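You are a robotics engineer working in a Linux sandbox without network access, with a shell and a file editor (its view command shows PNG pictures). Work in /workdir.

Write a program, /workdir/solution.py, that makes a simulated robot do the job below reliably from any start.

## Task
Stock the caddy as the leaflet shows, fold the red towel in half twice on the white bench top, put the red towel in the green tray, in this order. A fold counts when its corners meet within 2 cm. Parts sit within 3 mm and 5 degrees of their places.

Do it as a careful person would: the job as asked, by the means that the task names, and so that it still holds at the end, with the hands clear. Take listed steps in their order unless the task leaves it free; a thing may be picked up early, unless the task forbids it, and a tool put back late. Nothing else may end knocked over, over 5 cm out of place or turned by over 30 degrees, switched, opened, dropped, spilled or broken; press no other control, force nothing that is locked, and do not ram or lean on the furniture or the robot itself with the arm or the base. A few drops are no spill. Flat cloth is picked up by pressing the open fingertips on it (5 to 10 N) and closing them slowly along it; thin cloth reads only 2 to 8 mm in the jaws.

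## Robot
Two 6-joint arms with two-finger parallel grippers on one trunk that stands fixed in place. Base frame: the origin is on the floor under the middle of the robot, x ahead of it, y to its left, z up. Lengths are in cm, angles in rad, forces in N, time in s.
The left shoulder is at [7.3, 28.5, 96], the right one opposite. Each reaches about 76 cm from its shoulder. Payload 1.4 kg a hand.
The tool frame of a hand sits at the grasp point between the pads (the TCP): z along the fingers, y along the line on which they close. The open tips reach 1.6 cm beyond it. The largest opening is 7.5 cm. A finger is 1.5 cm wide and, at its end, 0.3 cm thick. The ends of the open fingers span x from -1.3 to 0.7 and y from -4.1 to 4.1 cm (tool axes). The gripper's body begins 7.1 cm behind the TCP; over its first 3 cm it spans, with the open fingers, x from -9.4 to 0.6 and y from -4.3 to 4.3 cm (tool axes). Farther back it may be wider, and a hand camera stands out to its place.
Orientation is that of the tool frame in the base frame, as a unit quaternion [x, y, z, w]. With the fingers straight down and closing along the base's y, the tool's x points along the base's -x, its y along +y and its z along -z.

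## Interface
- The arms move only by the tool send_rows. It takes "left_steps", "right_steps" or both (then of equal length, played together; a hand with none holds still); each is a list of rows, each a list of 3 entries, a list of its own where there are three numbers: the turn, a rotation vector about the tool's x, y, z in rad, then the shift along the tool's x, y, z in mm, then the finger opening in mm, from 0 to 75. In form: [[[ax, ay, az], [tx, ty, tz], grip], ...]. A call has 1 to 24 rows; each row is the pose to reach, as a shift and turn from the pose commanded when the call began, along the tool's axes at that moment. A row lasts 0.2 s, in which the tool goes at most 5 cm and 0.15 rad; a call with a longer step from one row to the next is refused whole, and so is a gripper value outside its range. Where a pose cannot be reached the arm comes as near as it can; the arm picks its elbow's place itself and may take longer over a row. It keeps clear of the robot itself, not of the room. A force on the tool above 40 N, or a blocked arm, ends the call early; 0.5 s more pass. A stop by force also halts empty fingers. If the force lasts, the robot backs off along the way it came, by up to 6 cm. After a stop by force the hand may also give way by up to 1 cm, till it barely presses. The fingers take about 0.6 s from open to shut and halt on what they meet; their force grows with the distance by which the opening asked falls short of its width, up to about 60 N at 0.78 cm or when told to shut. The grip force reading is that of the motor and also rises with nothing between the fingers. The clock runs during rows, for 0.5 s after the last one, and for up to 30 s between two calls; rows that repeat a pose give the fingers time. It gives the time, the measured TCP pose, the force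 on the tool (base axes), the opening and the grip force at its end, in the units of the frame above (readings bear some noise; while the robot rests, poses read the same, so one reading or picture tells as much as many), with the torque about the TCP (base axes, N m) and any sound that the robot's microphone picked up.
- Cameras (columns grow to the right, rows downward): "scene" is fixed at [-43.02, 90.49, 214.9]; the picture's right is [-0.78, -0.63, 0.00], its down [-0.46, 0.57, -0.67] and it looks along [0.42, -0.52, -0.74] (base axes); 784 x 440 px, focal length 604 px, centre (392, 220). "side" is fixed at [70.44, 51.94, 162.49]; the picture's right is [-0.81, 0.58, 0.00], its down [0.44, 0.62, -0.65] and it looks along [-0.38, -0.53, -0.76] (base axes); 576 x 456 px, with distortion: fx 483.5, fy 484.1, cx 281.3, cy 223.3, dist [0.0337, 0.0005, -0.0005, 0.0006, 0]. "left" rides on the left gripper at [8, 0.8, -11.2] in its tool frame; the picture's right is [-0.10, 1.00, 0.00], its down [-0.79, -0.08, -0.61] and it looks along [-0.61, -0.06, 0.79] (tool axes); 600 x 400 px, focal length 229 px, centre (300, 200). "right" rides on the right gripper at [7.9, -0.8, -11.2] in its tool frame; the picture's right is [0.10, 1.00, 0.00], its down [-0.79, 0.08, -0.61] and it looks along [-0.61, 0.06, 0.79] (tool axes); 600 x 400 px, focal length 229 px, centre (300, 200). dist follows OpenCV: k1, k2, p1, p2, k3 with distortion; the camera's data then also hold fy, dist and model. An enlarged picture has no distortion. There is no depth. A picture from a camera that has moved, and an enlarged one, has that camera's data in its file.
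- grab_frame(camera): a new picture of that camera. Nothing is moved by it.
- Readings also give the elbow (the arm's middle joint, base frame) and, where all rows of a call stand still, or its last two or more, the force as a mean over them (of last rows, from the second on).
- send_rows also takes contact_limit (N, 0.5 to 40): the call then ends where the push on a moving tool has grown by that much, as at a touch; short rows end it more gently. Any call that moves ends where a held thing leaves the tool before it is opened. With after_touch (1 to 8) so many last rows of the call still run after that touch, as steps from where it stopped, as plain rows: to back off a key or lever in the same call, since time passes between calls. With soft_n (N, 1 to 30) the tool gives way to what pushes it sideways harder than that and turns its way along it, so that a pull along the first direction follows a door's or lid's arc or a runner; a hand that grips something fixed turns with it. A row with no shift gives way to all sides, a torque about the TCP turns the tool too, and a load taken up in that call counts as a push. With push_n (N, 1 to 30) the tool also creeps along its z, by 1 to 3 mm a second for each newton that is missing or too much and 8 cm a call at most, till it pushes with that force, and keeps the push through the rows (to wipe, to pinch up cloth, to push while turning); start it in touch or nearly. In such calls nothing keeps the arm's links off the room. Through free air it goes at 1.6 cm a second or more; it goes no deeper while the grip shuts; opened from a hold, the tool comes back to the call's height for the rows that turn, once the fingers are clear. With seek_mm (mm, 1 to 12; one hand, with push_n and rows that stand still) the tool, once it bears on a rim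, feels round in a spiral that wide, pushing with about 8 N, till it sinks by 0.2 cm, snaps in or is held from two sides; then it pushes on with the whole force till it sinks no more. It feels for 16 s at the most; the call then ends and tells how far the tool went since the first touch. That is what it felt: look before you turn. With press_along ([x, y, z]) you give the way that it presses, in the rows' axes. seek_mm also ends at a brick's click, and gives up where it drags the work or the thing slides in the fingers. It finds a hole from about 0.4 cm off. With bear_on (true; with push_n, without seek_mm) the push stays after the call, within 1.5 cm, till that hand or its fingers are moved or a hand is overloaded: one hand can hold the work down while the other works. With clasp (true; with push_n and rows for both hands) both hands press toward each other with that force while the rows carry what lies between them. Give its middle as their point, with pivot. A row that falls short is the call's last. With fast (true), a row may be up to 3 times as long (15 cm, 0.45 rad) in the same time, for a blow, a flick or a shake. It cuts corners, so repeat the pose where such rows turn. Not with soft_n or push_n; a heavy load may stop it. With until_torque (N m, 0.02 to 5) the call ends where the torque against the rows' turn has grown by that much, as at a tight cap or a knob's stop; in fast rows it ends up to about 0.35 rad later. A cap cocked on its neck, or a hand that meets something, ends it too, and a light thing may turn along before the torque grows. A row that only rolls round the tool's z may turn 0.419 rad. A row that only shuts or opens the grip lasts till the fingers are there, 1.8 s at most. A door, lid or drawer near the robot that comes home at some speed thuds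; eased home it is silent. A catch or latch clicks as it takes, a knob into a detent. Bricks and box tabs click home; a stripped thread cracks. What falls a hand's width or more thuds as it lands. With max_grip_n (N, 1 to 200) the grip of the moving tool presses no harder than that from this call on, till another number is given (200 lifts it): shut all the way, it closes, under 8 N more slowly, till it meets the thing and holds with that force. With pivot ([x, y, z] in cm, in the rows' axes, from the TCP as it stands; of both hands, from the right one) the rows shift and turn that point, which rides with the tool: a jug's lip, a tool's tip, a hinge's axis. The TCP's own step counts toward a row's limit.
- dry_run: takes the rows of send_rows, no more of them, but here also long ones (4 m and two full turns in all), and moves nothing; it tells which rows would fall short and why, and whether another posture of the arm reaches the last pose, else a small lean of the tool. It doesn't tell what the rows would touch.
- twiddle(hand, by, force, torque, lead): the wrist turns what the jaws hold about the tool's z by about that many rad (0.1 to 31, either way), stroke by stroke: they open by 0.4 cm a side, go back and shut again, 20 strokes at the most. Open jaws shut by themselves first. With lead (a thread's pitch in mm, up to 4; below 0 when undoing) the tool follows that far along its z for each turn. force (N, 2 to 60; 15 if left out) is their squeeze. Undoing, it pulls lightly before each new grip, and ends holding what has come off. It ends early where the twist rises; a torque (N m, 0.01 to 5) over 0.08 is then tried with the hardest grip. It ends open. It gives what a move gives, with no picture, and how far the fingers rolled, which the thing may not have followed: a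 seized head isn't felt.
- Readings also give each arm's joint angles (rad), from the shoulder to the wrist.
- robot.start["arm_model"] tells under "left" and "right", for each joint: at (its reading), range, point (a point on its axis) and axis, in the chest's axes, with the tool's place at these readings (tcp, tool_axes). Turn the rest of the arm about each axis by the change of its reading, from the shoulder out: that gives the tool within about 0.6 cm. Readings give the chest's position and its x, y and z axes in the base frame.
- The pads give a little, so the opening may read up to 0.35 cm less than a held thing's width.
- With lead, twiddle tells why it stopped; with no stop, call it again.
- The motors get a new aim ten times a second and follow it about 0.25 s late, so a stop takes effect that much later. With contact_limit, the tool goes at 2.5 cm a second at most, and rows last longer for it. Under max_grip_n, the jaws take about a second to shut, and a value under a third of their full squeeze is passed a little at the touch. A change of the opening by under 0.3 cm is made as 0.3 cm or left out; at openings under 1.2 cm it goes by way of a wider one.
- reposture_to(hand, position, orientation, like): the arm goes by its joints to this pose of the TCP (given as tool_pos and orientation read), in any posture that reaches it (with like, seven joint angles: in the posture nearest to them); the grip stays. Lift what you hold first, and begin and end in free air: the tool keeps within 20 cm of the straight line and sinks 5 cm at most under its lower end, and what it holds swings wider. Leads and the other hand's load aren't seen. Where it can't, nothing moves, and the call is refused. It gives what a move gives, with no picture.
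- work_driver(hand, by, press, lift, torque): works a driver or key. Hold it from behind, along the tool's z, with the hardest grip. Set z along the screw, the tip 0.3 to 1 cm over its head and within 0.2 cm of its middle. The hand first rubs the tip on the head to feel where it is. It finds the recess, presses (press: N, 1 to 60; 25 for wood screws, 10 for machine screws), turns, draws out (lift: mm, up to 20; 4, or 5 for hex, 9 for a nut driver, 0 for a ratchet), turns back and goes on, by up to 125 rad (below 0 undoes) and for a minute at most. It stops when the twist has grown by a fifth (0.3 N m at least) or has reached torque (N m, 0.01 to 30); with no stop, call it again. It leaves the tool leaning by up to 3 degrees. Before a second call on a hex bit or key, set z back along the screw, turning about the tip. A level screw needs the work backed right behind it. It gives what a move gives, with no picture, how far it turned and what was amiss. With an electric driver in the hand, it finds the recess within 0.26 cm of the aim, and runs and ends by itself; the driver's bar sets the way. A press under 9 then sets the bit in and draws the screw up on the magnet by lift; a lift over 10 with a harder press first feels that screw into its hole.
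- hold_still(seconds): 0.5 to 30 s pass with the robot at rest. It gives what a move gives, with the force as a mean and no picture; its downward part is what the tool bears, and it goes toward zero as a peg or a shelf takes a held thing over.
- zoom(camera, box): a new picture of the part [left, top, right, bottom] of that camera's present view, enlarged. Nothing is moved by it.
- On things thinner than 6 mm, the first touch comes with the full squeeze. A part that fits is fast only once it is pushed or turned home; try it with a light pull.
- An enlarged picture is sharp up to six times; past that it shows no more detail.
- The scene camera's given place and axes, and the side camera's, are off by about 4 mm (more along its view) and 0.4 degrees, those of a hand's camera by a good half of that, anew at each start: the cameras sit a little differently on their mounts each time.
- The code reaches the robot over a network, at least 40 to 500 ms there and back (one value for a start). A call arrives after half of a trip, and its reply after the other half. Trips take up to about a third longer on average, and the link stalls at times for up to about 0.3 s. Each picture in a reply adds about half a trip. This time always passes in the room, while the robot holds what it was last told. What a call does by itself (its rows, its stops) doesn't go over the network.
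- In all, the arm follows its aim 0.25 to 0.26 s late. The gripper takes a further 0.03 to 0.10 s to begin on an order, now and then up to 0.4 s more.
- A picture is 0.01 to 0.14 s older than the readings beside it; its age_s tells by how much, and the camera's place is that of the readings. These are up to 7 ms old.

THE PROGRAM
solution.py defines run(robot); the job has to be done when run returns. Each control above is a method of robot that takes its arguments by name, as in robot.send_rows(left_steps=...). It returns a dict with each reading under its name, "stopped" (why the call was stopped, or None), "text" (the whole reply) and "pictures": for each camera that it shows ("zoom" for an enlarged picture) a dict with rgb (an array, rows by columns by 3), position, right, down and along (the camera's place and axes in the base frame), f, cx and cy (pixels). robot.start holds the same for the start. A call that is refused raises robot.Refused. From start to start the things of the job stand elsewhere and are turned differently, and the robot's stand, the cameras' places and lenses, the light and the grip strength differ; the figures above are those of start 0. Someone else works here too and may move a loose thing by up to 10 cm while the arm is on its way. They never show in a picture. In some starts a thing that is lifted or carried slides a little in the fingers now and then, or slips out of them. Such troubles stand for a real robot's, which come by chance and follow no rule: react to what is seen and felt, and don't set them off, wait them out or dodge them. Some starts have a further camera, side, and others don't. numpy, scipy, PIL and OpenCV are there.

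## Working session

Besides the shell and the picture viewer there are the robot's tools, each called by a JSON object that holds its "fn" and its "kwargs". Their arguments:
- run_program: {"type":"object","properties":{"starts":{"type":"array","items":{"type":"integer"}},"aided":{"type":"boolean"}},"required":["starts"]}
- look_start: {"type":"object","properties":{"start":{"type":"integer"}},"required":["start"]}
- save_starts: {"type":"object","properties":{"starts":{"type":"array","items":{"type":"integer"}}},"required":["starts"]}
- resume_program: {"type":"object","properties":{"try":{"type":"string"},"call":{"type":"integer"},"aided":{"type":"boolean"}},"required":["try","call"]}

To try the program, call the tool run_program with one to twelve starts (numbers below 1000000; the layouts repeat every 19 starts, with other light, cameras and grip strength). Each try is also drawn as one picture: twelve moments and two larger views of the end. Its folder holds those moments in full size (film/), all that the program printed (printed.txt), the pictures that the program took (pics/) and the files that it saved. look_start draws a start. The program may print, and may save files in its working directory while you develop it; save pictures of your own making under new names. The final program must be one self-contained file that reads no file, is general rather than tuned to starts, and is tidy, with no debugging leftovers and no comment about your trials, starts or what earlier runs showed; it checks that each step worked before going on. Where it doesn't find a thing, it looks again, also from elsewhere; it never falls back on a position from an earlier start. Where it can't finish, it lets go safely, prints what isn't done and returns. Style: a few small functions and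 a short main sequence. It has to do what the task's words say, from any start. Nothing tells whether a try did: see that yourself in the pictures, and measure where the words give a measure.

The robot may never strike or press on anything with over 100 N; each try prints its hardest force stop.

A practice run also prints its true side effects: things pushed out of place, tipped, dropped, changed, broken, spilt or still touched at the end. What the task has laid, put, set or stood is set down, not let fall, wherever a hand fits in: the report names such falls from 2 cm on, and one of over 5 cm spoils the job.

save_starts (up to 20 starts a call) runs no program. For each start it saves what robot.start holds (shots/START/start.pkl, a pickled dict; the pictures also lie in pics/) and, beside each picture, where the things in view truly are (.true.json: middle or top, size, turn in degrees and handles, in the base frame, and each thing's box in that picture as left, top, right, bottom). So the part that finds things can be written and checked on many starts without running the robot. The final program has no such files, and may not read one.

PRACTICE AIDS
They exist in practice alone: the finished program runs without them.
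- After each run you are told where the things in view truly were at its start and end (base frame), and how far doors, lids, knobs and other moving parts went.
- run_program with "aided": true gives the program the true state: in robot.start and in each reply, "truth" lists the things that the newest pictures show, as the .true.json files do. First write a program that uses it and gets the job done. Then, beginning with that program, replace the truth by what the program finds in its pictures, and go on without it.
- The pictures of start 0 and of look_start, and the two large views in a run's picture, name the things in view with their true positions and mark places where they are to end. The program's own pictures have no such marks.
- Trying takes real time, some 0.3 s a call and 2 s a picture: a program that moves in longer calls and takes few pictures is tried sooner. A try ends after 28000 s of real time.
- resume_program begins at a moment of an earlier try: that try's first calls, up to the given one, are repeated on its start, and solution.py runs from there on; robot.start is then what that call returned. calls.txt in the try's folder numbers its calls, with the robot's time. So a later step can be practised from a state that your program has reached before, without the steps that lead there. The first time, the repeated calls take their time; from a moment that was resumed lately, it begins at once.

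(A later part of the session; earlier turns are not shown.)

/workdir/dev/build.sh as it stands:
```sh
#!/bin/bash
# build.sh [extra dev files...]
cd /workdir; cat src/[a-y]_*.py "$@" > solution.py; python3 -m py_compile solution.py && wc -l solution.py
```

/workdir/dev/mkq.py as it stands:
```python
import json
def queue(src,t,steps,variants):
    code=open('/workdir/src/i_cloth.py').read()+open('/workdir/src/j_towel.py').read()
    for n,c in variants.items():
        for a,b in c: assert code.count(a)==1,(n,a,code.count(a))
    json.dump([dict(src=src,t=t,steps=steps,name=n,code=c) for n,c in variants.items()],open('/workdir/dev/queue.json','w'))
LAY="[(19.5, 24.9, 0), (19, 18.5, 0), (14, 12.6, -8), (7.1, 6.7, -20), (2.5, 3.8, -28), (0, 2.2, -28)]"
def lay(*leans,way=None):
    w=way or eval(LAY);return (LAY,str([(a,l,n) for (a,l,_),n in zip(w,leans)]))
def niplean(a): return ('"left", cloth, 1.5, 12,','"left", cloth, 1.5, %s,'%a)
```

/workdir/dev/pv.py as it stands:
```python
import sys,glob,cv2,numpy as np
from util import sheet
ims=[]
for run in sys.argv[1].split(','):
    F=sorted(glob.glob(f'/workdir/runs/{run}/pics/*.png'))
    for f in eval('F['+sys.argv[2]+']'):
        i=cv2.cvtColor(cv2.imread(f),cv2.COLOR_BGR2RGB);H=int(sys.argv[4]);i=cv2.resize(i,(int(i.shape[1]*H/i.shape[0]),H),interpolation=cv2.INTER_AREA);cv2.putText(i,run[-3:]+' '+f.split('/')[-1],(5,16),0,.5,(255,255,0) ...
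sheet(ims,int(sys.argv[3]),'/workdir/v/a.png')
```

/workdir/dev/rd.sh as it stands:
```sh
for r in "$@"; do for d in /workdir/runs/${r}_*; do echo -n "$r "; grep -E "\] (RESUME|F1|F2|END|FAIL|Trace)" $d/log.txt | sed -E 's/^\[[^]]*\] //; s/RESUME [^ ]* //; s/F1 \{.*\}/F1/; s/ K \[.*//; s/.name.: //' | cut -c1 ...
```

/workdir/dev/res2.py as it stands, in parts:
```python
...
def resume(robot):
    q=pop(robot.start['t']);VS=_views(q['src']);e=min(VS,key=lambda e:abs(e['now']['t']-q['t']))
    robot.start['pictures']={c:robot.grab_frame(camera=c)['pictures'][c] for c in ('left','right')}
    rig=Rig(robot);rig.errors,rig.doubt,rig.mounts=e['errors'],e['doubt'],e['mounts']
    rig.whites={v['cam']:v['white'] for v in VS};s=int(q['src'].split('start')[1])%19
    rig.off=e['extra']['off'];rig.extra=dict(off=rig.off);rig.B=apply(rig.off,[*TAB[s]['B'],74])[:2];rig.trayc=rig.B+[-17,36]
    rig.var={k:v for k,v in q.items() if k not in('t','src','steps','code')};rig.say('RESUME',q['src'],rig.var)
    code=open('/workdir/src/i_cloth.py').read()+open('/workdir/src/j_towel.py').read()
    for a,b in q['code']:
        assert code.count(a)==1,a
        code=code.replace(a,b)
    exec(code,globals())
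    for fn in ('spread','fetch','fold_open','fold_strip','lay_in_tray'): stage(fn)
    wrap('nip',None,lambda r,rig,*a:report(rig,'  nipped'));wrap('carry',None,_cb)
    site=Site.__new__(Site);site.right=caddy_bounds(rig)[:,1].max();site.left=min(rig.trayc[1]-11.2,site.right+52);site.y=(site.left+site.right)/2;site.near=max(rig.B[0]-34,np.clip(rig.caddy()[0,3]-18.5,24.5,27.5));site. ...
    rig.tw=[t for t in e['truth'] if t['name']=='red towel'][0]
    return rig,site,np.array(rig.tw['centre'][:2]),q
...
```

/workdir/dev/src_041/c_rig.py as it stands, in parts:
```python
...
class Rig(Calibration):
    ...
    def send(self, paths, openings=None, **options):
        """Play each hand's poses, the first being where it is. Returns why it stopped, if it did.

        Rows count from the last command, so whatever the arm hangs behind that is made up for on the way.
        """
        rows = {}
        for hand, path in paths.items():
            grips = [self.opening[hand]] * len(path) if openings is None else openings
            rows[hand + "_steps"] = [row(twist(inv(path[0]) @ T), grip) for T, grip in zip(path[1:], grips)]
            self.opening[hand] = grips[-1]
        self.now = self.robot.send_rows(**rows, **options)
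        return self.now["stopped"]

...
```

View /workdir/runs/041_start256/film.png

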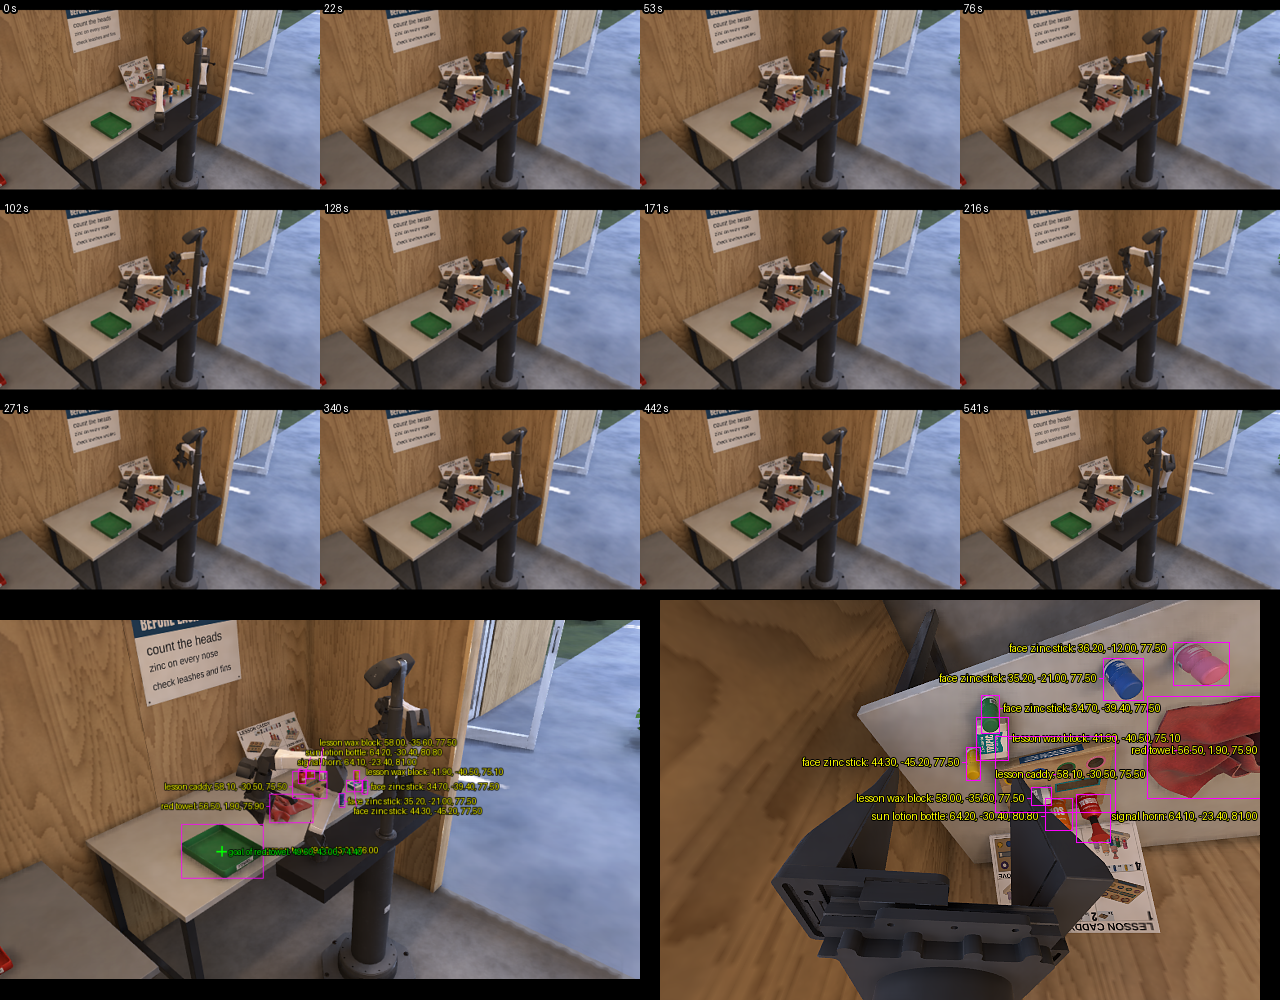

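```bash
cd /workdir/dev; ls ../runs/041_start256/pics/*.png | xargs -n1 basename | sed 's/.png//' | tr '\n' ' '; grep -n "" ../runs/041_start256/calls.txt | sed -n '100,200p' | cut -d: -f2 | sed 's/send_rows/sr/; s/ s / /' | tr '\n' ';'
```

```text
000_left 000_right 000_scene 000_side 001_zoom 002_zoom 005_zoom 009_zoom 012_zoom 016_zoom 019_zoom 022_zoom 024_zoom 028_zoom 030_zoom 033_zoom 034_zoom 037_right 040_right 042_right 044_right 049_zoom 055_zoom 059_zoom 064_zoom 076_zoom 080_zoom 086_zoom 090_zoom 095_zoom 097_zoom 109_zoom 113_zoom 118_zoom 122_zoom 128_zoom 139_zoom 150_zoom 154_zoom 162_zoom 167_zoom 179_zoom 182_zoom 191_right 193_right 195_right 199_right 201_right 203_right 205_right 207_right 210_right 213_zoom 216_zoom 218_right 221_right 223_right 226_right 228_right 230_right 233_right 235_right 237_right 240_zoom 243_zoom 246_right 248_right 250_right 253_right 255_right 258_right 260_right 262_right 264_right 267_zoom 271_zoom 273_right 275_right 277_right 280_right 283_right 285_right 287_right 289_right 291_right 294_zoom 298_zoom 300_right 302_right 304_right 307_right 309_right 312_right 314_right 316_right 318_right 321_zoom 324_zoom 327_right 329_right 331_right 334_right 336_right 338_right 340_right 343_right 345_right 348_zoom 351_zoom 353_right 355_right 357_right 361_right 363_right 365_right 367_right 369_right 371_right 100 160.8 sr;101 162.1 sr;102 165.0 hold_still;103 165.5 zoom;104 167.3 sr;105 168.5 sr;106 169.6 sr;107 171.1 sr;108 172.2 sr;109 174.0 sr;110 175.1 sr;111 176.4 sr;112 179.3 hold_still;113 179.7 zoom;114 181.9 sr;115 183.1 sr;116 184.2 sr;117 189.5 sr;118 190.9 sr;119 193.0 sr;120 195.3 sr;121 198.2 hold_still;122 198.6 zoom;123 202.5 sr;124 204.3 sr;125 204.7 zoom;126 206.1 sr;127 207.4 sr;128 208.5 sr;129 210.7 sr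;130 213.2 sr;131 215.7 sr;132 216.1 zoom;133 218.7 sr;134 221.1 sr;135 222.3 sr;136 225.2 hold_still;137 225.7 zoom;138 227.0 sr;139 228.1 sr;140 229.5 sr;141 230.6 sr;142 231.7 sr;143 232.9 sr;144 235.2 sr;145 237.5 sr;146 240.4 hold_still;147 240.8 zoom;148 244.2 sr;149 246.2 sr;150 246.6 zoom;151 248.1 sr;152 249.4 sr;153 250.5 sr;154 252.2 sr;155 255.0 sr;156 256.5 sr;157 258.8 sr;158 259.1 grab_frame;159 261.2 sr;160 261.6 grab_frame;161 263.5 sr;162 263.9 grab_frame;163 268.1 sr;164 271.1 hold_still;165 271.4 grab_frame;166 273.3 sr;167 273.7 grab_frame;168 276.2 sr;169 276.6 grab_frame;170 280.4 sr;171 280.8 grab_frame;172 283.1 sr;173 283.5 grab_frame;174 285.6 sr;175 286.0 grab_frame;176 290.3 sr;177 292.2 sr;178 292.6 zoom;179 295.0 sr;180 296.3 sr;181 296.8 zoom;182 299.2 sr;183 299.5 grab_frame;184 301.7 sr;185 302.1 grab_frame;186 303.9 sr;187 304.4 grab_frame;188 308.6 sr;189 311.6 hold_still;190 312.0 grab_frame;191 313.9 sr;192 314.2 grab_frame;193 316.7 sr;194 317.2 grab_frame;195 321.3 sr;196 321.7 grab_frame;197 324.0 sr;198 324.4 grab_frame;199 326.6 sr;200 327.0 grab_frame;
```

```bash
cd /workdir/dev; python3 pv.py 041_start256 "40:52" 4 300
```

```text
(no output)
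```

View /workdir/v/a.png

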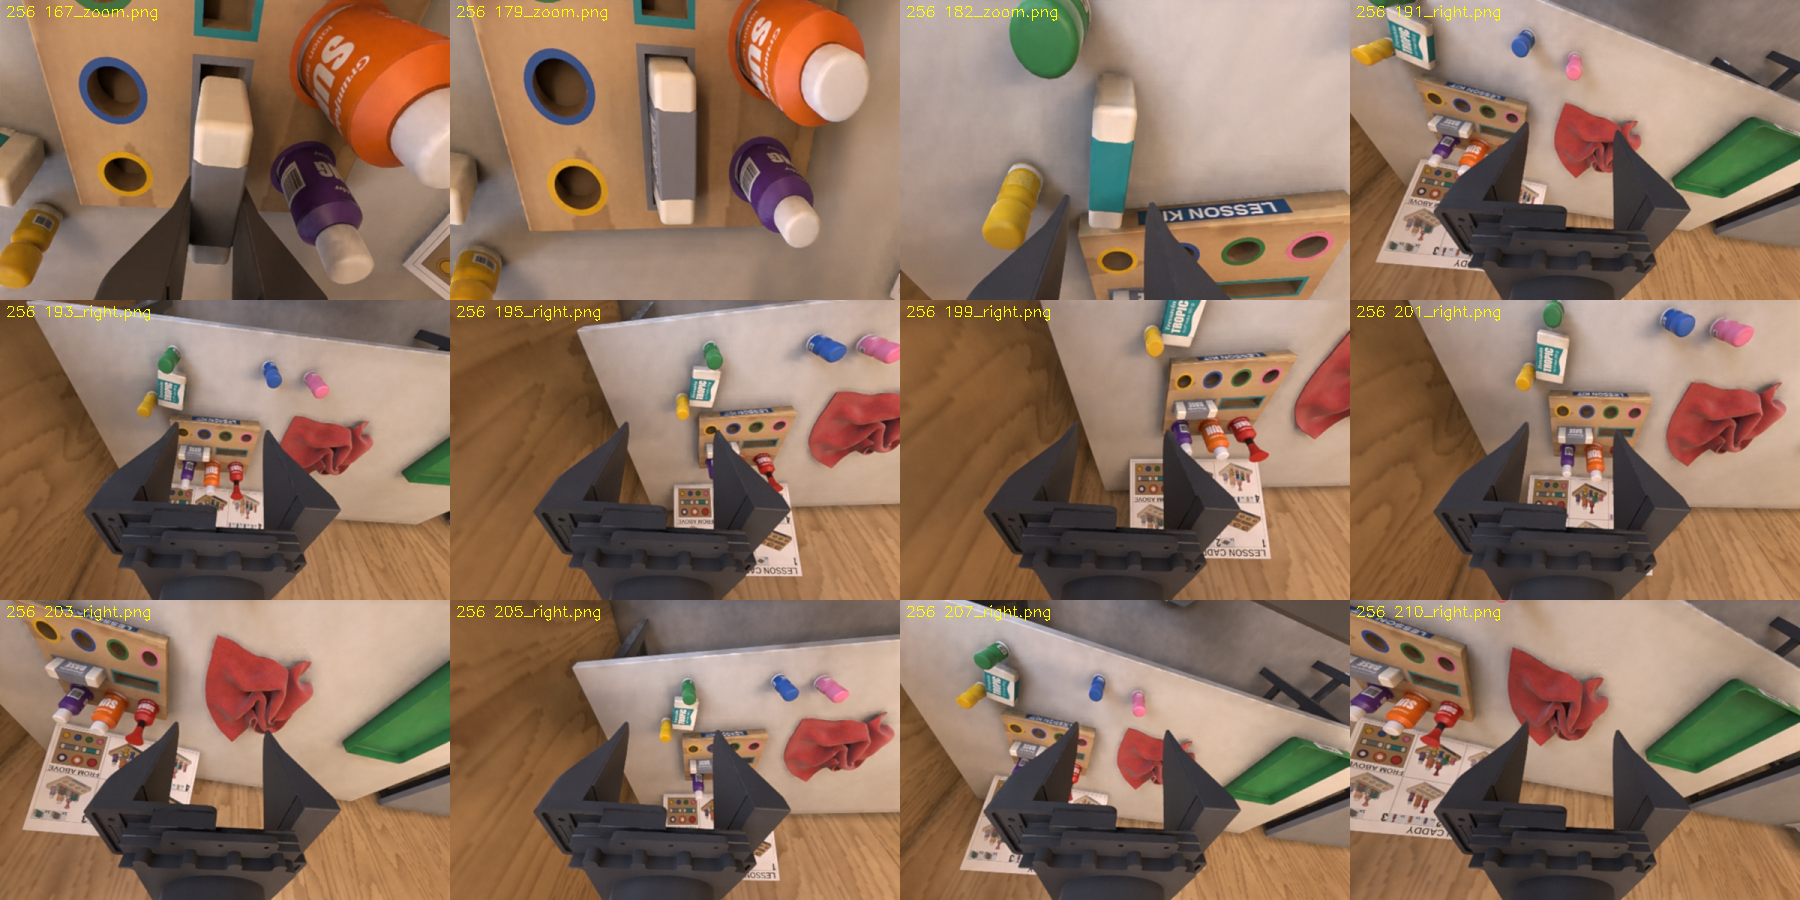

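```bash
cd /workdir; cat src/d_items.py; sed -n '/^def survey/,$p' src/e_survey.py; cat src/f_plan.py
```

```text
# ---------------------------------------------------------------- the things to stock

# Round things as cylinders from the label up, each (radius, bottom, top, coloured, rounding of the top edge).
# A wax block as half its thickness, half its length and its height.
ZINC = [(1.3, 1.35, 3.5, True, 0), (1.27, 4.7, 7.1, True, 0.2)]
STACKS = {"spray": [(1.75, 1.95, 7.4, True, 0), (1.085, 8.74, 10.9, False, 0.24)],
          "lotion": [(2.25, 2.44, 8.6, True, 0), (1.28, 10.22, 12.0, False, 0.24)],
          "horn": [(2.0, 1.74, 6.3, True, 0), (0.76, 7.6, 9.1, False, 0), (1.78, 12.48, 12.5, True, 0.02)],
          "yellow": ZINC, "blue": ZINC, "green": ZINC, "pink": ZINC}
WAX, WAX_BAND, WAX_ROUND, MIDDLE = (1.11, 4.1, 5.5), 2.37, 0.42, 5.0
GRIP_HEIGHT = {"spray": 6.6, "lotion": 7.7, "horn": 6.1, "grey": 4.9, "teal": 4.9,
               "yellow": 6.0, "blue": 6.0, "green": 6.0, "pink": 6.0}


def thickness(name):
    return 2 * (STACKS[name][0][0] if name in STACKS else WAX[0])


def height(name):
    return STACKS[name][-1][2] if name in STACKS else WAX[2]


def lying(name, xy, yaw):
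    """The pose of a round thing on its side, with its middle over a place and its top toward a direction."""
    return standing(xy, yaw, BENCH + thickness(name) / 2) @ pose((-MIDDLE, 0, 0), (0, np.pi / 2, 0))


def fallen(T):
    return T[2, 2] < 0.5


def middle_of(T):
    return apply(T, UP * MIDDLE)


def gap(points, T, half, radius, top, bottom=-np.inf):
    """How far points are from a box whose upright edges are rounded."""
    p = apply(inv(T), points)
    flat, beyond = abs(p[..., :2]) - half, np.maximum(p[..., 2] - top, bottom - p[..., 2])
    both = np.stack([norm(np.maximum(flat, 0), axis=-1) + np.minimum(flat.max(-1), 0) - radius, beyond], -1)
    return norm(np.maximum(both, 0), axis=-1) + np.minimum(both.max(-1), 0)


def solids(name, T):
    if name in STACKS:
        return [(T, (0, 0), radius, min(top + 0.9, height(name)), 0) for radius, _, top, *_ in STACKS[name]]
    return [(T, WAX[:2], 0, WAX[2])]


def round_outline(name, eye):
    """The edges of a round thing that are seen from a place in its frame."""
    parts = []
    for radius, bottom, top, coloured, rounding in STACKS[name]:
        colour, flank = name if coloured else None, np.degrees(np.arccos(min(radius / norm(eye[:2]), 1)))
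        levels = np.linspace(bottom, top - rounding, 8 if parts else 16)
        N = np.repeat(np.c_[ray(heading(eye) + np.array([-flank, flank])), [0, 0]], len(levels), 0)
        sides = colour, segments(radius * N + np.tile(levels, 2)[:, None] * UP, UP), N
        N = np.c_[ray(heading(eye) + np.linspace(-0.85, 0.85, 20) * flank), np.zeros(20)]
        hem = None if parts else name, segments(radius * N + bottom * UP, np.cross(N, UP)), np.tile(-UP, (20, 1))
        parts += [hem] if top - bottom < 1 else [sides] if parts and coloured else [sides, hem]
    N = np.c_[ray(heading(eye) + 180 * (eye[2] > top) + np.linspace(-70, 70, 20)), np.zeros(20)]
    core = (radius - rounding) * N + (top - rounding) * UP
    return parts + [(colour, *rounded_edge(core, np.cross(N, UP), N + UP, rounding, eye))]


def rounded_edge(core, along, outward, rounding, eye):
    """The outline of an edge that is rounded about a line of points, and its normals."""
    N = unit(np.cross(along, core - eye))
    N *= np.sign((N * outward).sum(-1, keepdims=True))
    return segments(core + rounding * N, along), N


def wax_outline(name, eye):
    """The same for a wax block: its outline, and the borders of its band on the faces in sight."""
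    axes, centre = np.eye(3), UP * WAX[2] / 2
    half = np.array(WAX) - centre
    faces = [(k, s) for k in range(3) for s in (-1, 1)]
    seen = [(k, s) for k, s in faces if s * (eye - centre)[k] > half[k] - WAX_ROUND]
    parts = []
    for k, s in seen:
        for j, t in [(j, t) for j, t in faces if j != k and (j, t) not in seen]:
            i, outward = 3 - j - k, s * axes[k] + t * axes[j]
            run = np.linspace(-1, 1, int(5 * half[i]) + 2) * (half[i] - WAX_ROUND)
            core = centre + (half - WAX_ROUND) * outward + run[:, None] * axes[i]
            P, N = rounded_edge(core, axes[i], outward, WAX_ROUND, eye)
            banded = abs(core[:, 1]) < WAX_BAND
            parts += [(colour, P[which], N[which]) for colour, which in ((name, banded), (None, ~banded)) if which.any()]
        for t in (-1, 1) if k != 1 and s * (eye - centre)[k] > half[k] + 2 else ():
            run = np.linspace(-1, 1, 10)[:, None] * (half[2 - k] - WAX_ROUND) * axes[2 - k]
            border = centre + s * half * axes[k] + t * WAX_BAND * axes[1] + run
            parts.append((name, segments(border, axes[2 - k]), np.tile(t * axes[1], (10, 1))))
    return parts


def item_outline(name, T=np.eye(4)):
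    """The outline of a thing that has the pose T in the frame to be fitted."""
    def outline(eye):
        parts = (round_outline if name in STACKS else wax_outline)(name, apply(inv(T), eye))
        return [(colour, apply(T, P), N @ T[:3, :3].T) for colour, P, N in parts]
    return outline


def hull(name, T, margin=0.0, bottom=0.0):
    """Points round a thing, from some height up."""
    if name not in STACKS:
        x, y = np.add(WAX[:2], margin)
        return apply(T, grid([-x, x], [-y, y], [bottom, WAX[2] + margin]).reshape(-1, 3))
    rings = [(STACKS[name][0][0], bottom)] + [(radius, min(top + 0.9, height(name))) for radius, _, top, *_ in STACKS[name]]
    return apply(T, [(*(radius + margin) * d, z) for radius, z in rings for d in ray(np.arange(0, 360, 20))])


def round_evidence(view, name, feet, R):
    """How much a round thing, turned so, seems to have its foot at each place, and how much of it is in sight there."""
    radius, bottom, top, *_ = STACKS[name][0]
    top = height(name) if STACKS[name] is ZINC else top
    aside = unit(np.cross(R[:, 2], view.T[:3, 3] - feet))
    toward = np.cross(aside, R[:, 2])

    def look(spots):
        uv = view.project(np.stack([feet + a * toward + b * aside + z * R[:, 2] for a, b, z in spots], 1))
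        return view.sample(view.like(name), uv).mean(1), view.clear(uv).mean(1)

    levels = np.linspace(bottom + 0.5, top - 0.3, 5)
    inner, seen = look([(a * radius, b * radius, z) for a, b in ((1, 0), (0.5, 0.7), (0.5, -0.7)) for z in levels])
    flanks, _ = look([(0, b * (radius + 0.7), z) for b in (-1, 1) for z in levels])
    ends, _ = look([(radius + 0.5, 0, 0), (-STACKS[name][-1][0] - 0.5, 0, height(name) + 0.5)])
    return inner - 0.8 * flanks - 0.4 * ends, seen


def wax_evidence(view, name, feet, R):
    """The same for a wax block: a coloured band between two pale ends."""
    face = np.sign((view.T[:3, 3] - feet) @ R[:, 0])[:, None] * R[:, 0]

    def look(image, ys):
        spots = [feet + face * x + y * R[:, 1] + z * UP for y in ys for x, z in ((-0.5, 5.5), (0.5, 5.5), (1.1, 4.7))]
        uv = view.project(np.stack(spots, 1))
        return view.sample(image, uv).mean(1), view.clear(uv).mean(1)

    band, seen = look(view.like(name), (-1.6, 0, 1.6))
    dark, _ = look(view.light, (-1.6, 0, 1.6))
    pale = np.minimum(*[look(view.like("pale"), (s * 2.9, s * 3.5))[0] for s in (-1, 1)])
    light = np.minimum(*[look(view.light, (s * 2.9, s * 3.5))[0] for s in (-1, 1)])
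    return np.sqrt(band) * pale * np.clip((light - dark) / 0.45, 0, 1), seen


def stances(name, on_side):
    """The ways in which a thing may stand, or lie on its side, at the origin."""
    if on_side:
        return [lying(name, (0, 0), yaw) for yaw in range(0, 360, 15)]
    return [standing((0, 0), yaw) for yaw in ([0] if name in STACKS else range(0, 180, 10))]


def candidates(views, name, places, count, ways):
    """The poses among the places and stances, well apart, at which the views show most of a thing's colours."""
    places = np.c_[places, np.zeros(len(places))]
    middles = places[:, None] + middle_of(ways[0])
    places = places[sum(view.sample(view.like(name), view.project(middles))[:, 0] for view in views) > 0.15]
    if not len(places):
        return []
    evidence, scores = round_evidence if name in STACKS else wax_evidence, []
    for way in ways:
        found = np.array([evidence(view, name, places + way[:3, 3], way[:3, :3]) for view in views])
        weight = np.clip(found[:, 1] * 2.5 - 1.5, 0, 1)
        scores.append((found[:, 0] * weight).sum(0) / (weight.sum(0) + 0.5))
    scores, poses = np.array(scores), []
    while len(poses) < count and scores.max() > 0.1:
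        k, i = np.unravel_index(scores.argmax(), scores.shape)
        poses.append(shifted(ways[k], places[i]))
        alike = [way[:3, 2] @ ways[k][:3, 2] > 0 for way in ways]
        scores[np.ix_(alike, norm(places - places[i], axis=1) < (1.3 if name in STACKS else 1.8))] = 0
    return poses


def right_way_round(view, name, T):
    """From -1 to 1, how well the ends of a lying thing agree with a pose: a pale band below the label, colour above it."""
    radius, bottom, top, *_ = STACKS[name][0]
    toward = unit(apply(inv(T), view.T[:3, 3]) * [1, 1, 0])

    def colour(levels):
        spots = radius * toward + grid([0], [-0.3, 0, 0.3], levels).reshape(-1, 3)
        return view.sample(view.like(name), view.project(apply(T, spots[None]))).mean()

    return colour([top + 0.4] + [0.3] * (STACKS[name] is ZINC)) - colour([bottom - 0.4, height(name) + 1])


def fit_resting(view, name, T):
    """Fit a thing that rests on the bench near a pose. Returns its pose and the share of its edges that fit."""
    axes = np.kron(np.eye(2), T[:3, :3])
    spread = [0.006, 0.006, 0.15 * (fallen(T) or name not in STACKS), 1.0, 1.0, 0.15]
    x, _, share = fit_outline(view, item_outline(name), T, axes.T @ np.diag(np.square(spread)) @ axes, 0.7)
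    F = nudged(T, x)
    if fallen(T):
        return lying(name, middle_of(F), heading(F[:, 2])), share * min(0.7 + 0.6 * right_way_round(view, name, F), 1.1)
    return standing(apply(F, UP * GRIP_HEIGHT[name]), heading(F[:, 0])), share


def in_sight(view, name, T):
    return view.clear(view.project(hull(name, T))).mean() > 0.75


def search_item(views, name, places, count=16, on_side=False):
    """The pose among the places at which a thing's edges fit the views best, and how well they do."""
    best = 0.0, None
    for T in candidates(views, name, places, count, stances(name, on_side)):
        fits = [fit_resting(view, name, T) for view in views if in_sight(view, name, T)]
        for F, _ in fits:
            alike = [(G, share) for G, share in fits if norm(G[:2, 3] - F[:2, 3]) < 0.8]
            score = sum(share for _, share in alike) / (0.5 + 0.5 * len(fits))
            best = max(best, (score, max(alike, key=lambda fit: fit[1])[0]), key=lambda option: option[0])
        if best[0] > 0.9:
            break
    return best[::-1]


def search_either_way(views, name, places):
    """The same, but a round thing that is not plainly seen standing may be found on its side."""
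    T, score = search_item(views, name, places)
    on_side = search_item(views, name, places, 32, on_side=True) if name in STACKS and score < 1 else (None, 0)
    return on_side if on_side[1] > max(score, 0.9) else (T, score)
def survey(rig, names):
    """Where these things stand, or lie, on the bench: seen from before the caddy, and from elsewhere if need be."""
    places = grid(np.arange(16, 74, 0.5), np.arange(-72, 12, 0.5), [BENCH]).reshape(-1, 3)
    places = places[gap(places, rig.caddy(), CADDY[:2], 0, 0) > 0.5, :2]
    views, found = [], {}
    for spots in ([(-20, 19), (-21, 1), (-20, -16)], [(-7, -20), (-14, -6), (-6, 22)], [(-26, -12), (-26, 14), (-12, 32)]):
        for spot in spots:
            target = np.r_[np.maximum(rig.caddy()[:2, 3] + spot, [24, -60]), BENCH]
            travel(rig, {"right": viewpoint("right", target, -0.6 * bearing("right", target), 8, 100)})
            views.append(rig.look("right"))
        for name in sorted(names, key=lambda name: name == "grey"):
            if found.get(name, (None, 0))[1] < 0.8:
                T, score = found[name] = search_either_way(views, name, places)
                places = places[norm(places - T[:2, 3], axis=1) > 3.5] if score >= 0.8 else places
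        if min(score for _, score in found.values()) >= 0.8:
            break
    return {name: T for name, (T, score) in found.items() if score > 0.55}


# ---------------------------------------------------------------- planning a grasp

PLATE = (pose((4, 0, 0)), (12, 45), 0, 86.0)
POST = {hand: (FOOT[hand], (0, 0), 7.0, 5.0) for hand in SIDE}


def obstacles(rig, things):
    fixed = [PLATE, POST["right"], (rig.caddy(), CADDY[:2], 0, 0)]
    return fixed + [solid for name, at in things.items() for solid in solids(name, at)]


def clearance(rig, T, opening, things):
    """How near the right hand comes to the obstacles, the bench and the room behind and beside them."""
    points, caddy = apply(T, hand_points("right", opening)), rig.caddy()
    wrist = apply(T, np.negative(TCP))
    arm = np.r_[points, [wrist + [*(12 * ray(bearing("right", wrist))), 0] @ np.diag([T[2, 2] ** 2] * 3)]]
    behind = caddy[0, 3] + 12 + 0.5 * (arm[:, 2] - BENCH) - arm[:, 0]
    beside = arm[:, 1] - (caddy[1, 3] - 33)
    below = 4 * (points[:, 2] - BENCH)
    return min(behind.min(), beside.min(), below.min(), *(gap(points, *box).min() for box in obstacles(rig, things)))


def merit(rig, T, opening, things):
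    """How good a tool pose is: clear of things first, with an easy wrist second."""
    q = joints("right", T)
    return min(clearance(rig, T, opening, things), 1.5) - 0.06 * q[5] ** 2 - 0.1 * (q[4] - np.pi / 2) ** 2


def best_pose(rig, name, at, hold, opening, things, rise=0.0):
    """The best tool pose for a thing that is at a pose and is held so; a round thing may be turned any way."""
    best = -np.inf, None
    for turn in range(0, 360, 10 if name in STACKS else 180):
        upright = at @ pose(turn=UP * np.radians(turn)) @ hold
        try:
            above = within_reach("right", shifted(upright, UP * rise), 0 if name in STACKS else 20, at[:3, 3], [0])
            T = within_reach("right", shifted(above, -UP * rise), 0 if name in STACKS else 6, at[:3, 3], [0])
        except Failed:
            continue
        score = merit(rig, T, opening, things) - 0.05 * angle_between(T, upright)
        best = max(best, (score, T), key=lambda option: option[0])
    return best


def grip_on(name, tilt):
    """The tool's pose in a thing's frame. A tall thing is held short, clear of the palm, and lower by a well tilted hand."""
    tall = height(name) > 10
    return tool((0, 0, GRIP_HEIGHT[name] - tall * (tilt > 40)), 90, tilt) @ pose((0, 0, -0.6 * tall))


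def plan_grasp(rig, name, things):
    """The tool pose at which to take a thing so that it can also be put in its pocket."""
    others = {other: at for other, at in things.items() if other != name}
    best = -np.inf, None
    for tilt in range(0, 57, 7):
        hold = grip_on(name, tilt)
        take, T = best_pose(rig, name, things[name], hold, thickness(name) + 1.8, others, 3)
        put, _ = best_pose(rig, name, seat(rig, name), hold, thickness(name) + 0.8, others, 5)
        score = min(take, put) + 0.3 * max(take, put) - 0.01 * abs(tilt - (21 if name in STACKS else 10))
        best = max(best, (score, T), key=lambda option: option[0])
    if best[0] < -1.0:
        raise Failed(f"the hand has no room to take the {name} thing")
    return best[1]


def free_rests(rig, name, near, others):
    """Some free poses on the bench near a place for a round thing: upright, and lying across."""
    (x, y), boxes = rig.caddy()[:2, 3], obstacles(rig, others)
    places = grid(np.arange(max(min(near[0], x - 18), 27), x + 6, 2.5), np.arange(y - 26, y + 20, 2.5)).reshape(-1, 2)
    for yaw in (None, 90, -90):
        rests = [lying(name, xy, yaw) if yaw else standing(xy) for xy in places]
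        room = np.array([min(gap(hull(name, T), *box).min() for box in boxes) for T in rests])
        for _ in range(4):
            k = (np.minimum(room, 5) - 0.04 * norm(places - near[:2], axis=1)).argmax()
            if room[k] > 1.5:
                yield rests[k]
            room[norm(places - places[k], axis=1) < 6] = -np.inf


def plan_righting(rig, name, things, opening):
    """The tool pose at which to take a fallen thing, and the one at which to set it down: upright, or else lying handier."""
    others = {other: at for other, at in things.items() if other != name}
    rests, best = list(free_rests(rig, name, middle_of(things[name]), others)), (-np.inf, None, None)
    for z, tilt in grid([GRIP_HEIGHT[name] - 0.5, 2.8], [-48, -56, 58, 65, -80, -95, -110, 80, 95, 110]).reshape(-1, 2):
        hold = tool(UP * z, 90, tilt) @ pose((0, 0, min(thickness(name) / 2 - 2.3, 0)))
        take, grasp = best_pose(rig, name, things[name], hold, opening, others, 3)
        for rest in rests if take > max(best[0], 0) else ():
            put, T = best_pose(rig, name, rest, hold, opening, others, 3)
            best = max(best, (min(take, put) / (4 if fallen(rest) else 1), grasp, T), key=lambda option: option[0])
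    if best[0] <= 0:
        raise Failed(f"the hand has no room to stand the {name} thing up")
    return best[1:]
```

```bash
cd /workdir/dev; sed -i 's/site.spreads=4;/site.spreads=4;site.folds=1;/' res2.py; python3 -c "
from mkq import *
nd=[(17.0,24.9,0),(16.6,18.5,0),(12.2,12.6,-8),(6.1,6.7,-20),(2.1,3.8,-28),(0,2.2,-28)]
queue('030_start214',660.8,['lay_in_tray'],dict(nodrag=[(LAY,str(nd))],nodrag_nip6=[(LAY,str(nd)),niplean(6)]))"
cd ..; dev/build.sh dev/xlog.py dev/tab.py dev/wr.py dev/e12.py dev/res2.py
```

```text
2024 solution.py
```

{"fn": "resume_program", "kwargs": {"try": "030_start214", "call": 407, "aided": true}}

```text
start 214: the program ran to its end; ended at 717 s after 32 calls; force stops 0; side effects: none; picture: runs/042_start214/film.png
truly, at the start (base frame, cm): signal horn middle [38.7, -37.9, 80.2], turned -164.0 degrees; sun lotion bottle middle [38.5, -25.9, 80.0], turned 5.0 degrees; sting spray can middle [44.7, -14.1, 79.4], turned 69.0 degrees; lesson wax block middle [30.8, -43.3, 76.7], turned 36.0 degrees; lesson wax block middle [35.2, -52.4, 76.7], turned 139.0 degrees; face zinc stick middle [49.6, -49.6, 77.5], turned -108.0 degrees; face zinc stick middle [33.3, -15.6, 77.5], turned -74.0 degrees; face zinc stick middle [27.7, -24.2, 77.5], turned 27.0 degrees; face zinc stick middle [32.7, -25.5, 77.5], turned 79.0 degrees; red towel middle [43.8, 1.0, 75.9], its own corners [[32.8, 6.3, 74.3], [47.3, 5.9, 74.3], [58.4, -0.4, 76.7], [34.2, -13.5, 74.3]], 35% lying open; white bench top top [61.6, 7.0, 74.0], turned -90.0 degrees; green tray top [44.6, 43.0, 74.4], turned -90.0 degrees; lesson caddy middle [53.1, -30.5, 75.5], turned -90.0 degrees
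truly, at the end (base frame, cm): signal horn middle [59.2, -23.6, 81.0], turned -94.0 degrees; sun lotion bottle middle [59.1, -30.5, 80.8], turned -6.0 degrees; sting spray can middle [59.2, -37.4, 80.2], turned 39.0 degrees; lesson wax block middle [53.0, -25.6, 77.5], turned -90.0 degrees; lesson wax block middle [52.9, -35.5, 77.5], turned 91.0 degrees; face zinc stick middle [47.2, -22.5, 78.3], turned -37.0 degrees; face zinc stick middle [47.2, -27.9, 78.3], turned -53.0 degrees; face zinc stick middle [47.2, -33.1, 78.3], turned 27.0 degrees; face zinc stick middle [47.2, -38.6, 78.3], turned 59.0 degrees; red towel middle [44.2, 44.0, 75.8], its own corners [[39.5, 48.7, 74.7], [33.7, 50.3, 74.7], [33.8, 49.7, 75.3], [35.0, 50.5, 76.3]], 26% lying open; white bench top top [61.6, 7.0, 74.0], turned -90.0 degrees; green tray top [44.6, 43.0, 74.4], turned -90.0 degrees; green tray middle [44.6, 43.0, 76.0], turned -90.0 degrees; lesson caddy middle [53.1, -30.5, 75.5], turned -90.0 degrees
```

{"fn": "resume_program", "kwargs": {"try": "030_start214", "call": 407, "aided": true}}

```text
start 214: the program ran to its end; ended at 715 s after 31 calls; force stops 0; side effects: none; picture: runs/043_start214/film.png
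truly, at the start (base frame, cm): signal horn middle [38.7, -37.9, 80.2], turned -164.0 degrees; sun lotion bottle middle [38.5, -25.9, 80.0], turned 5.0 degrees; sting spray can middle [44.7, -14.1, 79.4], turned 69.0 degrees; lesson wax block middle [30.8, -43.3, 76.7], turned 36.0 degrees; lesson wax block middle [35.2, -52.4, 76.7], turned 139.0 degrees; face zinc stick middle [49.6, -49.6, 77.5], turned -108.0 degrees; face zinc stick middle [33.3, -15.6, 77.5], turned -74.0 degrees; face zinc stick middle [27.7, -24.2, 77.5], turned 27.0 degrees; face zinc stick middle [32.7, -25.5, 77.5], turned 79.0 degrees; red towel middle [43.8, 1.0, 75.9], its own corners [[32.8, 6.3, 74.3], [47.3, 5.9, 74.3], [58.4, -0.4, 76.7], [34.2, -13.5, 74.3]], 35% lying open; white bench top top [61.6, 7.0, 74.0], turned -90.0 degrees; green tray top [44.6, 43.0, 74.4], turned -90.0 degrees; lesson caddy middle [53.1, -30.5, 75.5], turned -90.0 degrees
truly, at the end (base frame, cm): signal horn middle [59.2, -23.6, 81.0], turned -94.0 degrees; sun lotion bottle middle [59.1, -30.5, 80.8], turned -6.0 degrees; sting spray can middle [59.2, -37.4, 80.2], turned 39.0 degrees; lesson wax block middle [53.0, -25.6, 77.5], turned -90.0 degrees; lesson wax block middle [52.9, -35.5, 77.5], turned 91.0 degrees; face zinc stick middle [47.2, -22.5, 78.3], turned -37.0 degrees; face zinc stick middle [47.2, -27.9, 78.3], turned -53.0 degrees; face zinc stick middle [47.2, -33.1, 78.3], turned 27.0 degrees; face zinc stick middle [47.2, -38.6, 78.3], turned 59.0 degrees; red towel middle [44.1, 43.7, 75.6], its own corners [[34.6, 49.7, 74.7], [33.5, 50.8, 75.4], [33.6, 50.5, 76.1], [35.0, 50.8, 76.4]], 26% lying open; white bench top top [61.6, 7.0, 74.0], turned -90.0 degrees; green tray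 top [44.6, 43.0, 74.4], turned -90.0 degrees; green tray middle [44.6, 43.0, 76.0], turned -90.0 degrees; lesson caddy middle [53.1, -30.5, 75.5], turned -90.0 degrees
```

```bash
cd /workdir; dev/build.sh; cd dev; bash rd.sh 042 043; grep -h -E "nipped|carried|END" ../runs/04[23]*/log.txt | cut -c1-150; python3 pv.py 041_start249 "-4:" 2 450
```

```text
1853 solution.py
042 {'nodrag'} END 6.0 (4.0 -1.1 0.7) (-1.8 0.5 0.7) (-1.7 -0.1 1.3) (-0.5 0.7 2.3) 
043 {'nodrag_nip6'} END 1.6 (0.4 -0.7 0.7) (-0.7 0.3 1.4) (-0.6 0.0 2.1) (0.8 0.4 2.4) 
[690 60 p6]   nipped w 1.29 7.49 42.2 6.2 74.3 | 43.0 6.8 74.8 | 43.1 6.7 75.6 | 42.7 5.4 80.2 0.22 80.2 tips [37.1  3.7 74.6]
[694 76 p6]   carried w 1.22 7.49 41.9 -5.8 95.0 | 42.0 -4.3 96.3 | 42.1 -4.7 97.9 | 41.1 -6.7 102.2 0.09 102.2 tips [36.3 -7.6 95.8]
[700 98 p6]   carried w 1.18 7.49 52.9 48.2 96.1 | 51.2 48.9 98.1 | 51.7 49.0 99.5 | 53.0 49.2 103.7 0.09 103.7 tips [54.8 43.2 98.4]
[702 107 p6]   carried w 1.18 7.49 52.6 48.6 90.7 | 51.1 49.3 92.6 | 51.8 49.5 94.1 | 53.4 50.0 98.2 0.08 98.2 tips [55.  43.9 92.9]
[705 118 p6]   carried w 1.18 7.49 40.9 48.1 77.1 | 39.2 48.9 78.8 | 39.7 49.2 80.4 | 40.7 49.8 84.7 0.2 84.8 tips [43.  43.7 79.9]
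[707 126 p6]   carried w 1.14 7.49 38.8 48.7 74.7 | 35.3 49.2 74.8 | 35.4 49.5 76.6 | 35.4 50.0 81.1 0.23 81.2 tips [38.6 44.1 76.5]
[716 143 p7] END 6.0 (4.0 -1.1 0.7) (-1.8 0.5 0.7) (-1.7 -0.1 1.3) (-0.5 0.7 2.3) K [-9.14  6.78]
[688 56 p6]   nipped w 1.33 7.49 42.0 6.7 74.3 | 42.6 7.5 74.8 | 42.4 7.0 75.5 | 42.7 4.9 80.1 0.22 80.2 tips [36.9  4.1 74.7]
[693 78 p6]   carried w 1.29 7.49 42.1 -5.1 95.3 | 42.1 -3.6 96.3 | 41.9 -4.1 97.5 | 41.4 -6.1 102.2 0.09 102.2 tips [36.4 -6.9 96.1]
[699 104 p6]   carried w 1.25 7.49 53.6 48.0 95.8 | 51.6 48.9 97.8 | 51.9 48.5 98.9 | 53.8 49.2 103.1 0.09 103.2 tips [55.  43.  98.2]
[700 111 p6]   carried w 1.22 7.49 53.3 48.6 90.3 | 51.4 49.5 92.5 | 51.7 49.2 93.5 | 54.0 50.2 97.6 0.08 97.7 tips [55.1 43.8 92.9]
[704 121 p6]   carried w 1.22 7.49 41.0 47.7 77.0 | 39.0 48.8 79.0 | 39.4 48.5 80.0 | 41.2 49.8 84.2 0.2 84.4 tips [42.9 43.4 79.8]
[706 127 p6]   carried w 1.22 7.49 38.9 48.5 74.6 | 34.9 49.4 74.8 | 35.0 49.1 76.0 | 35.9 50.5 80.5 0.23 80.8 tips [38.5 44.1 76.5]
[715 147 p7] END 1.6 (0.4 -0.7 0.7) (-0.7 0.3 1.4) (-0.6 0.0 2.1) (0.8 0.4 2.4) K [-10.46   7.43]
```

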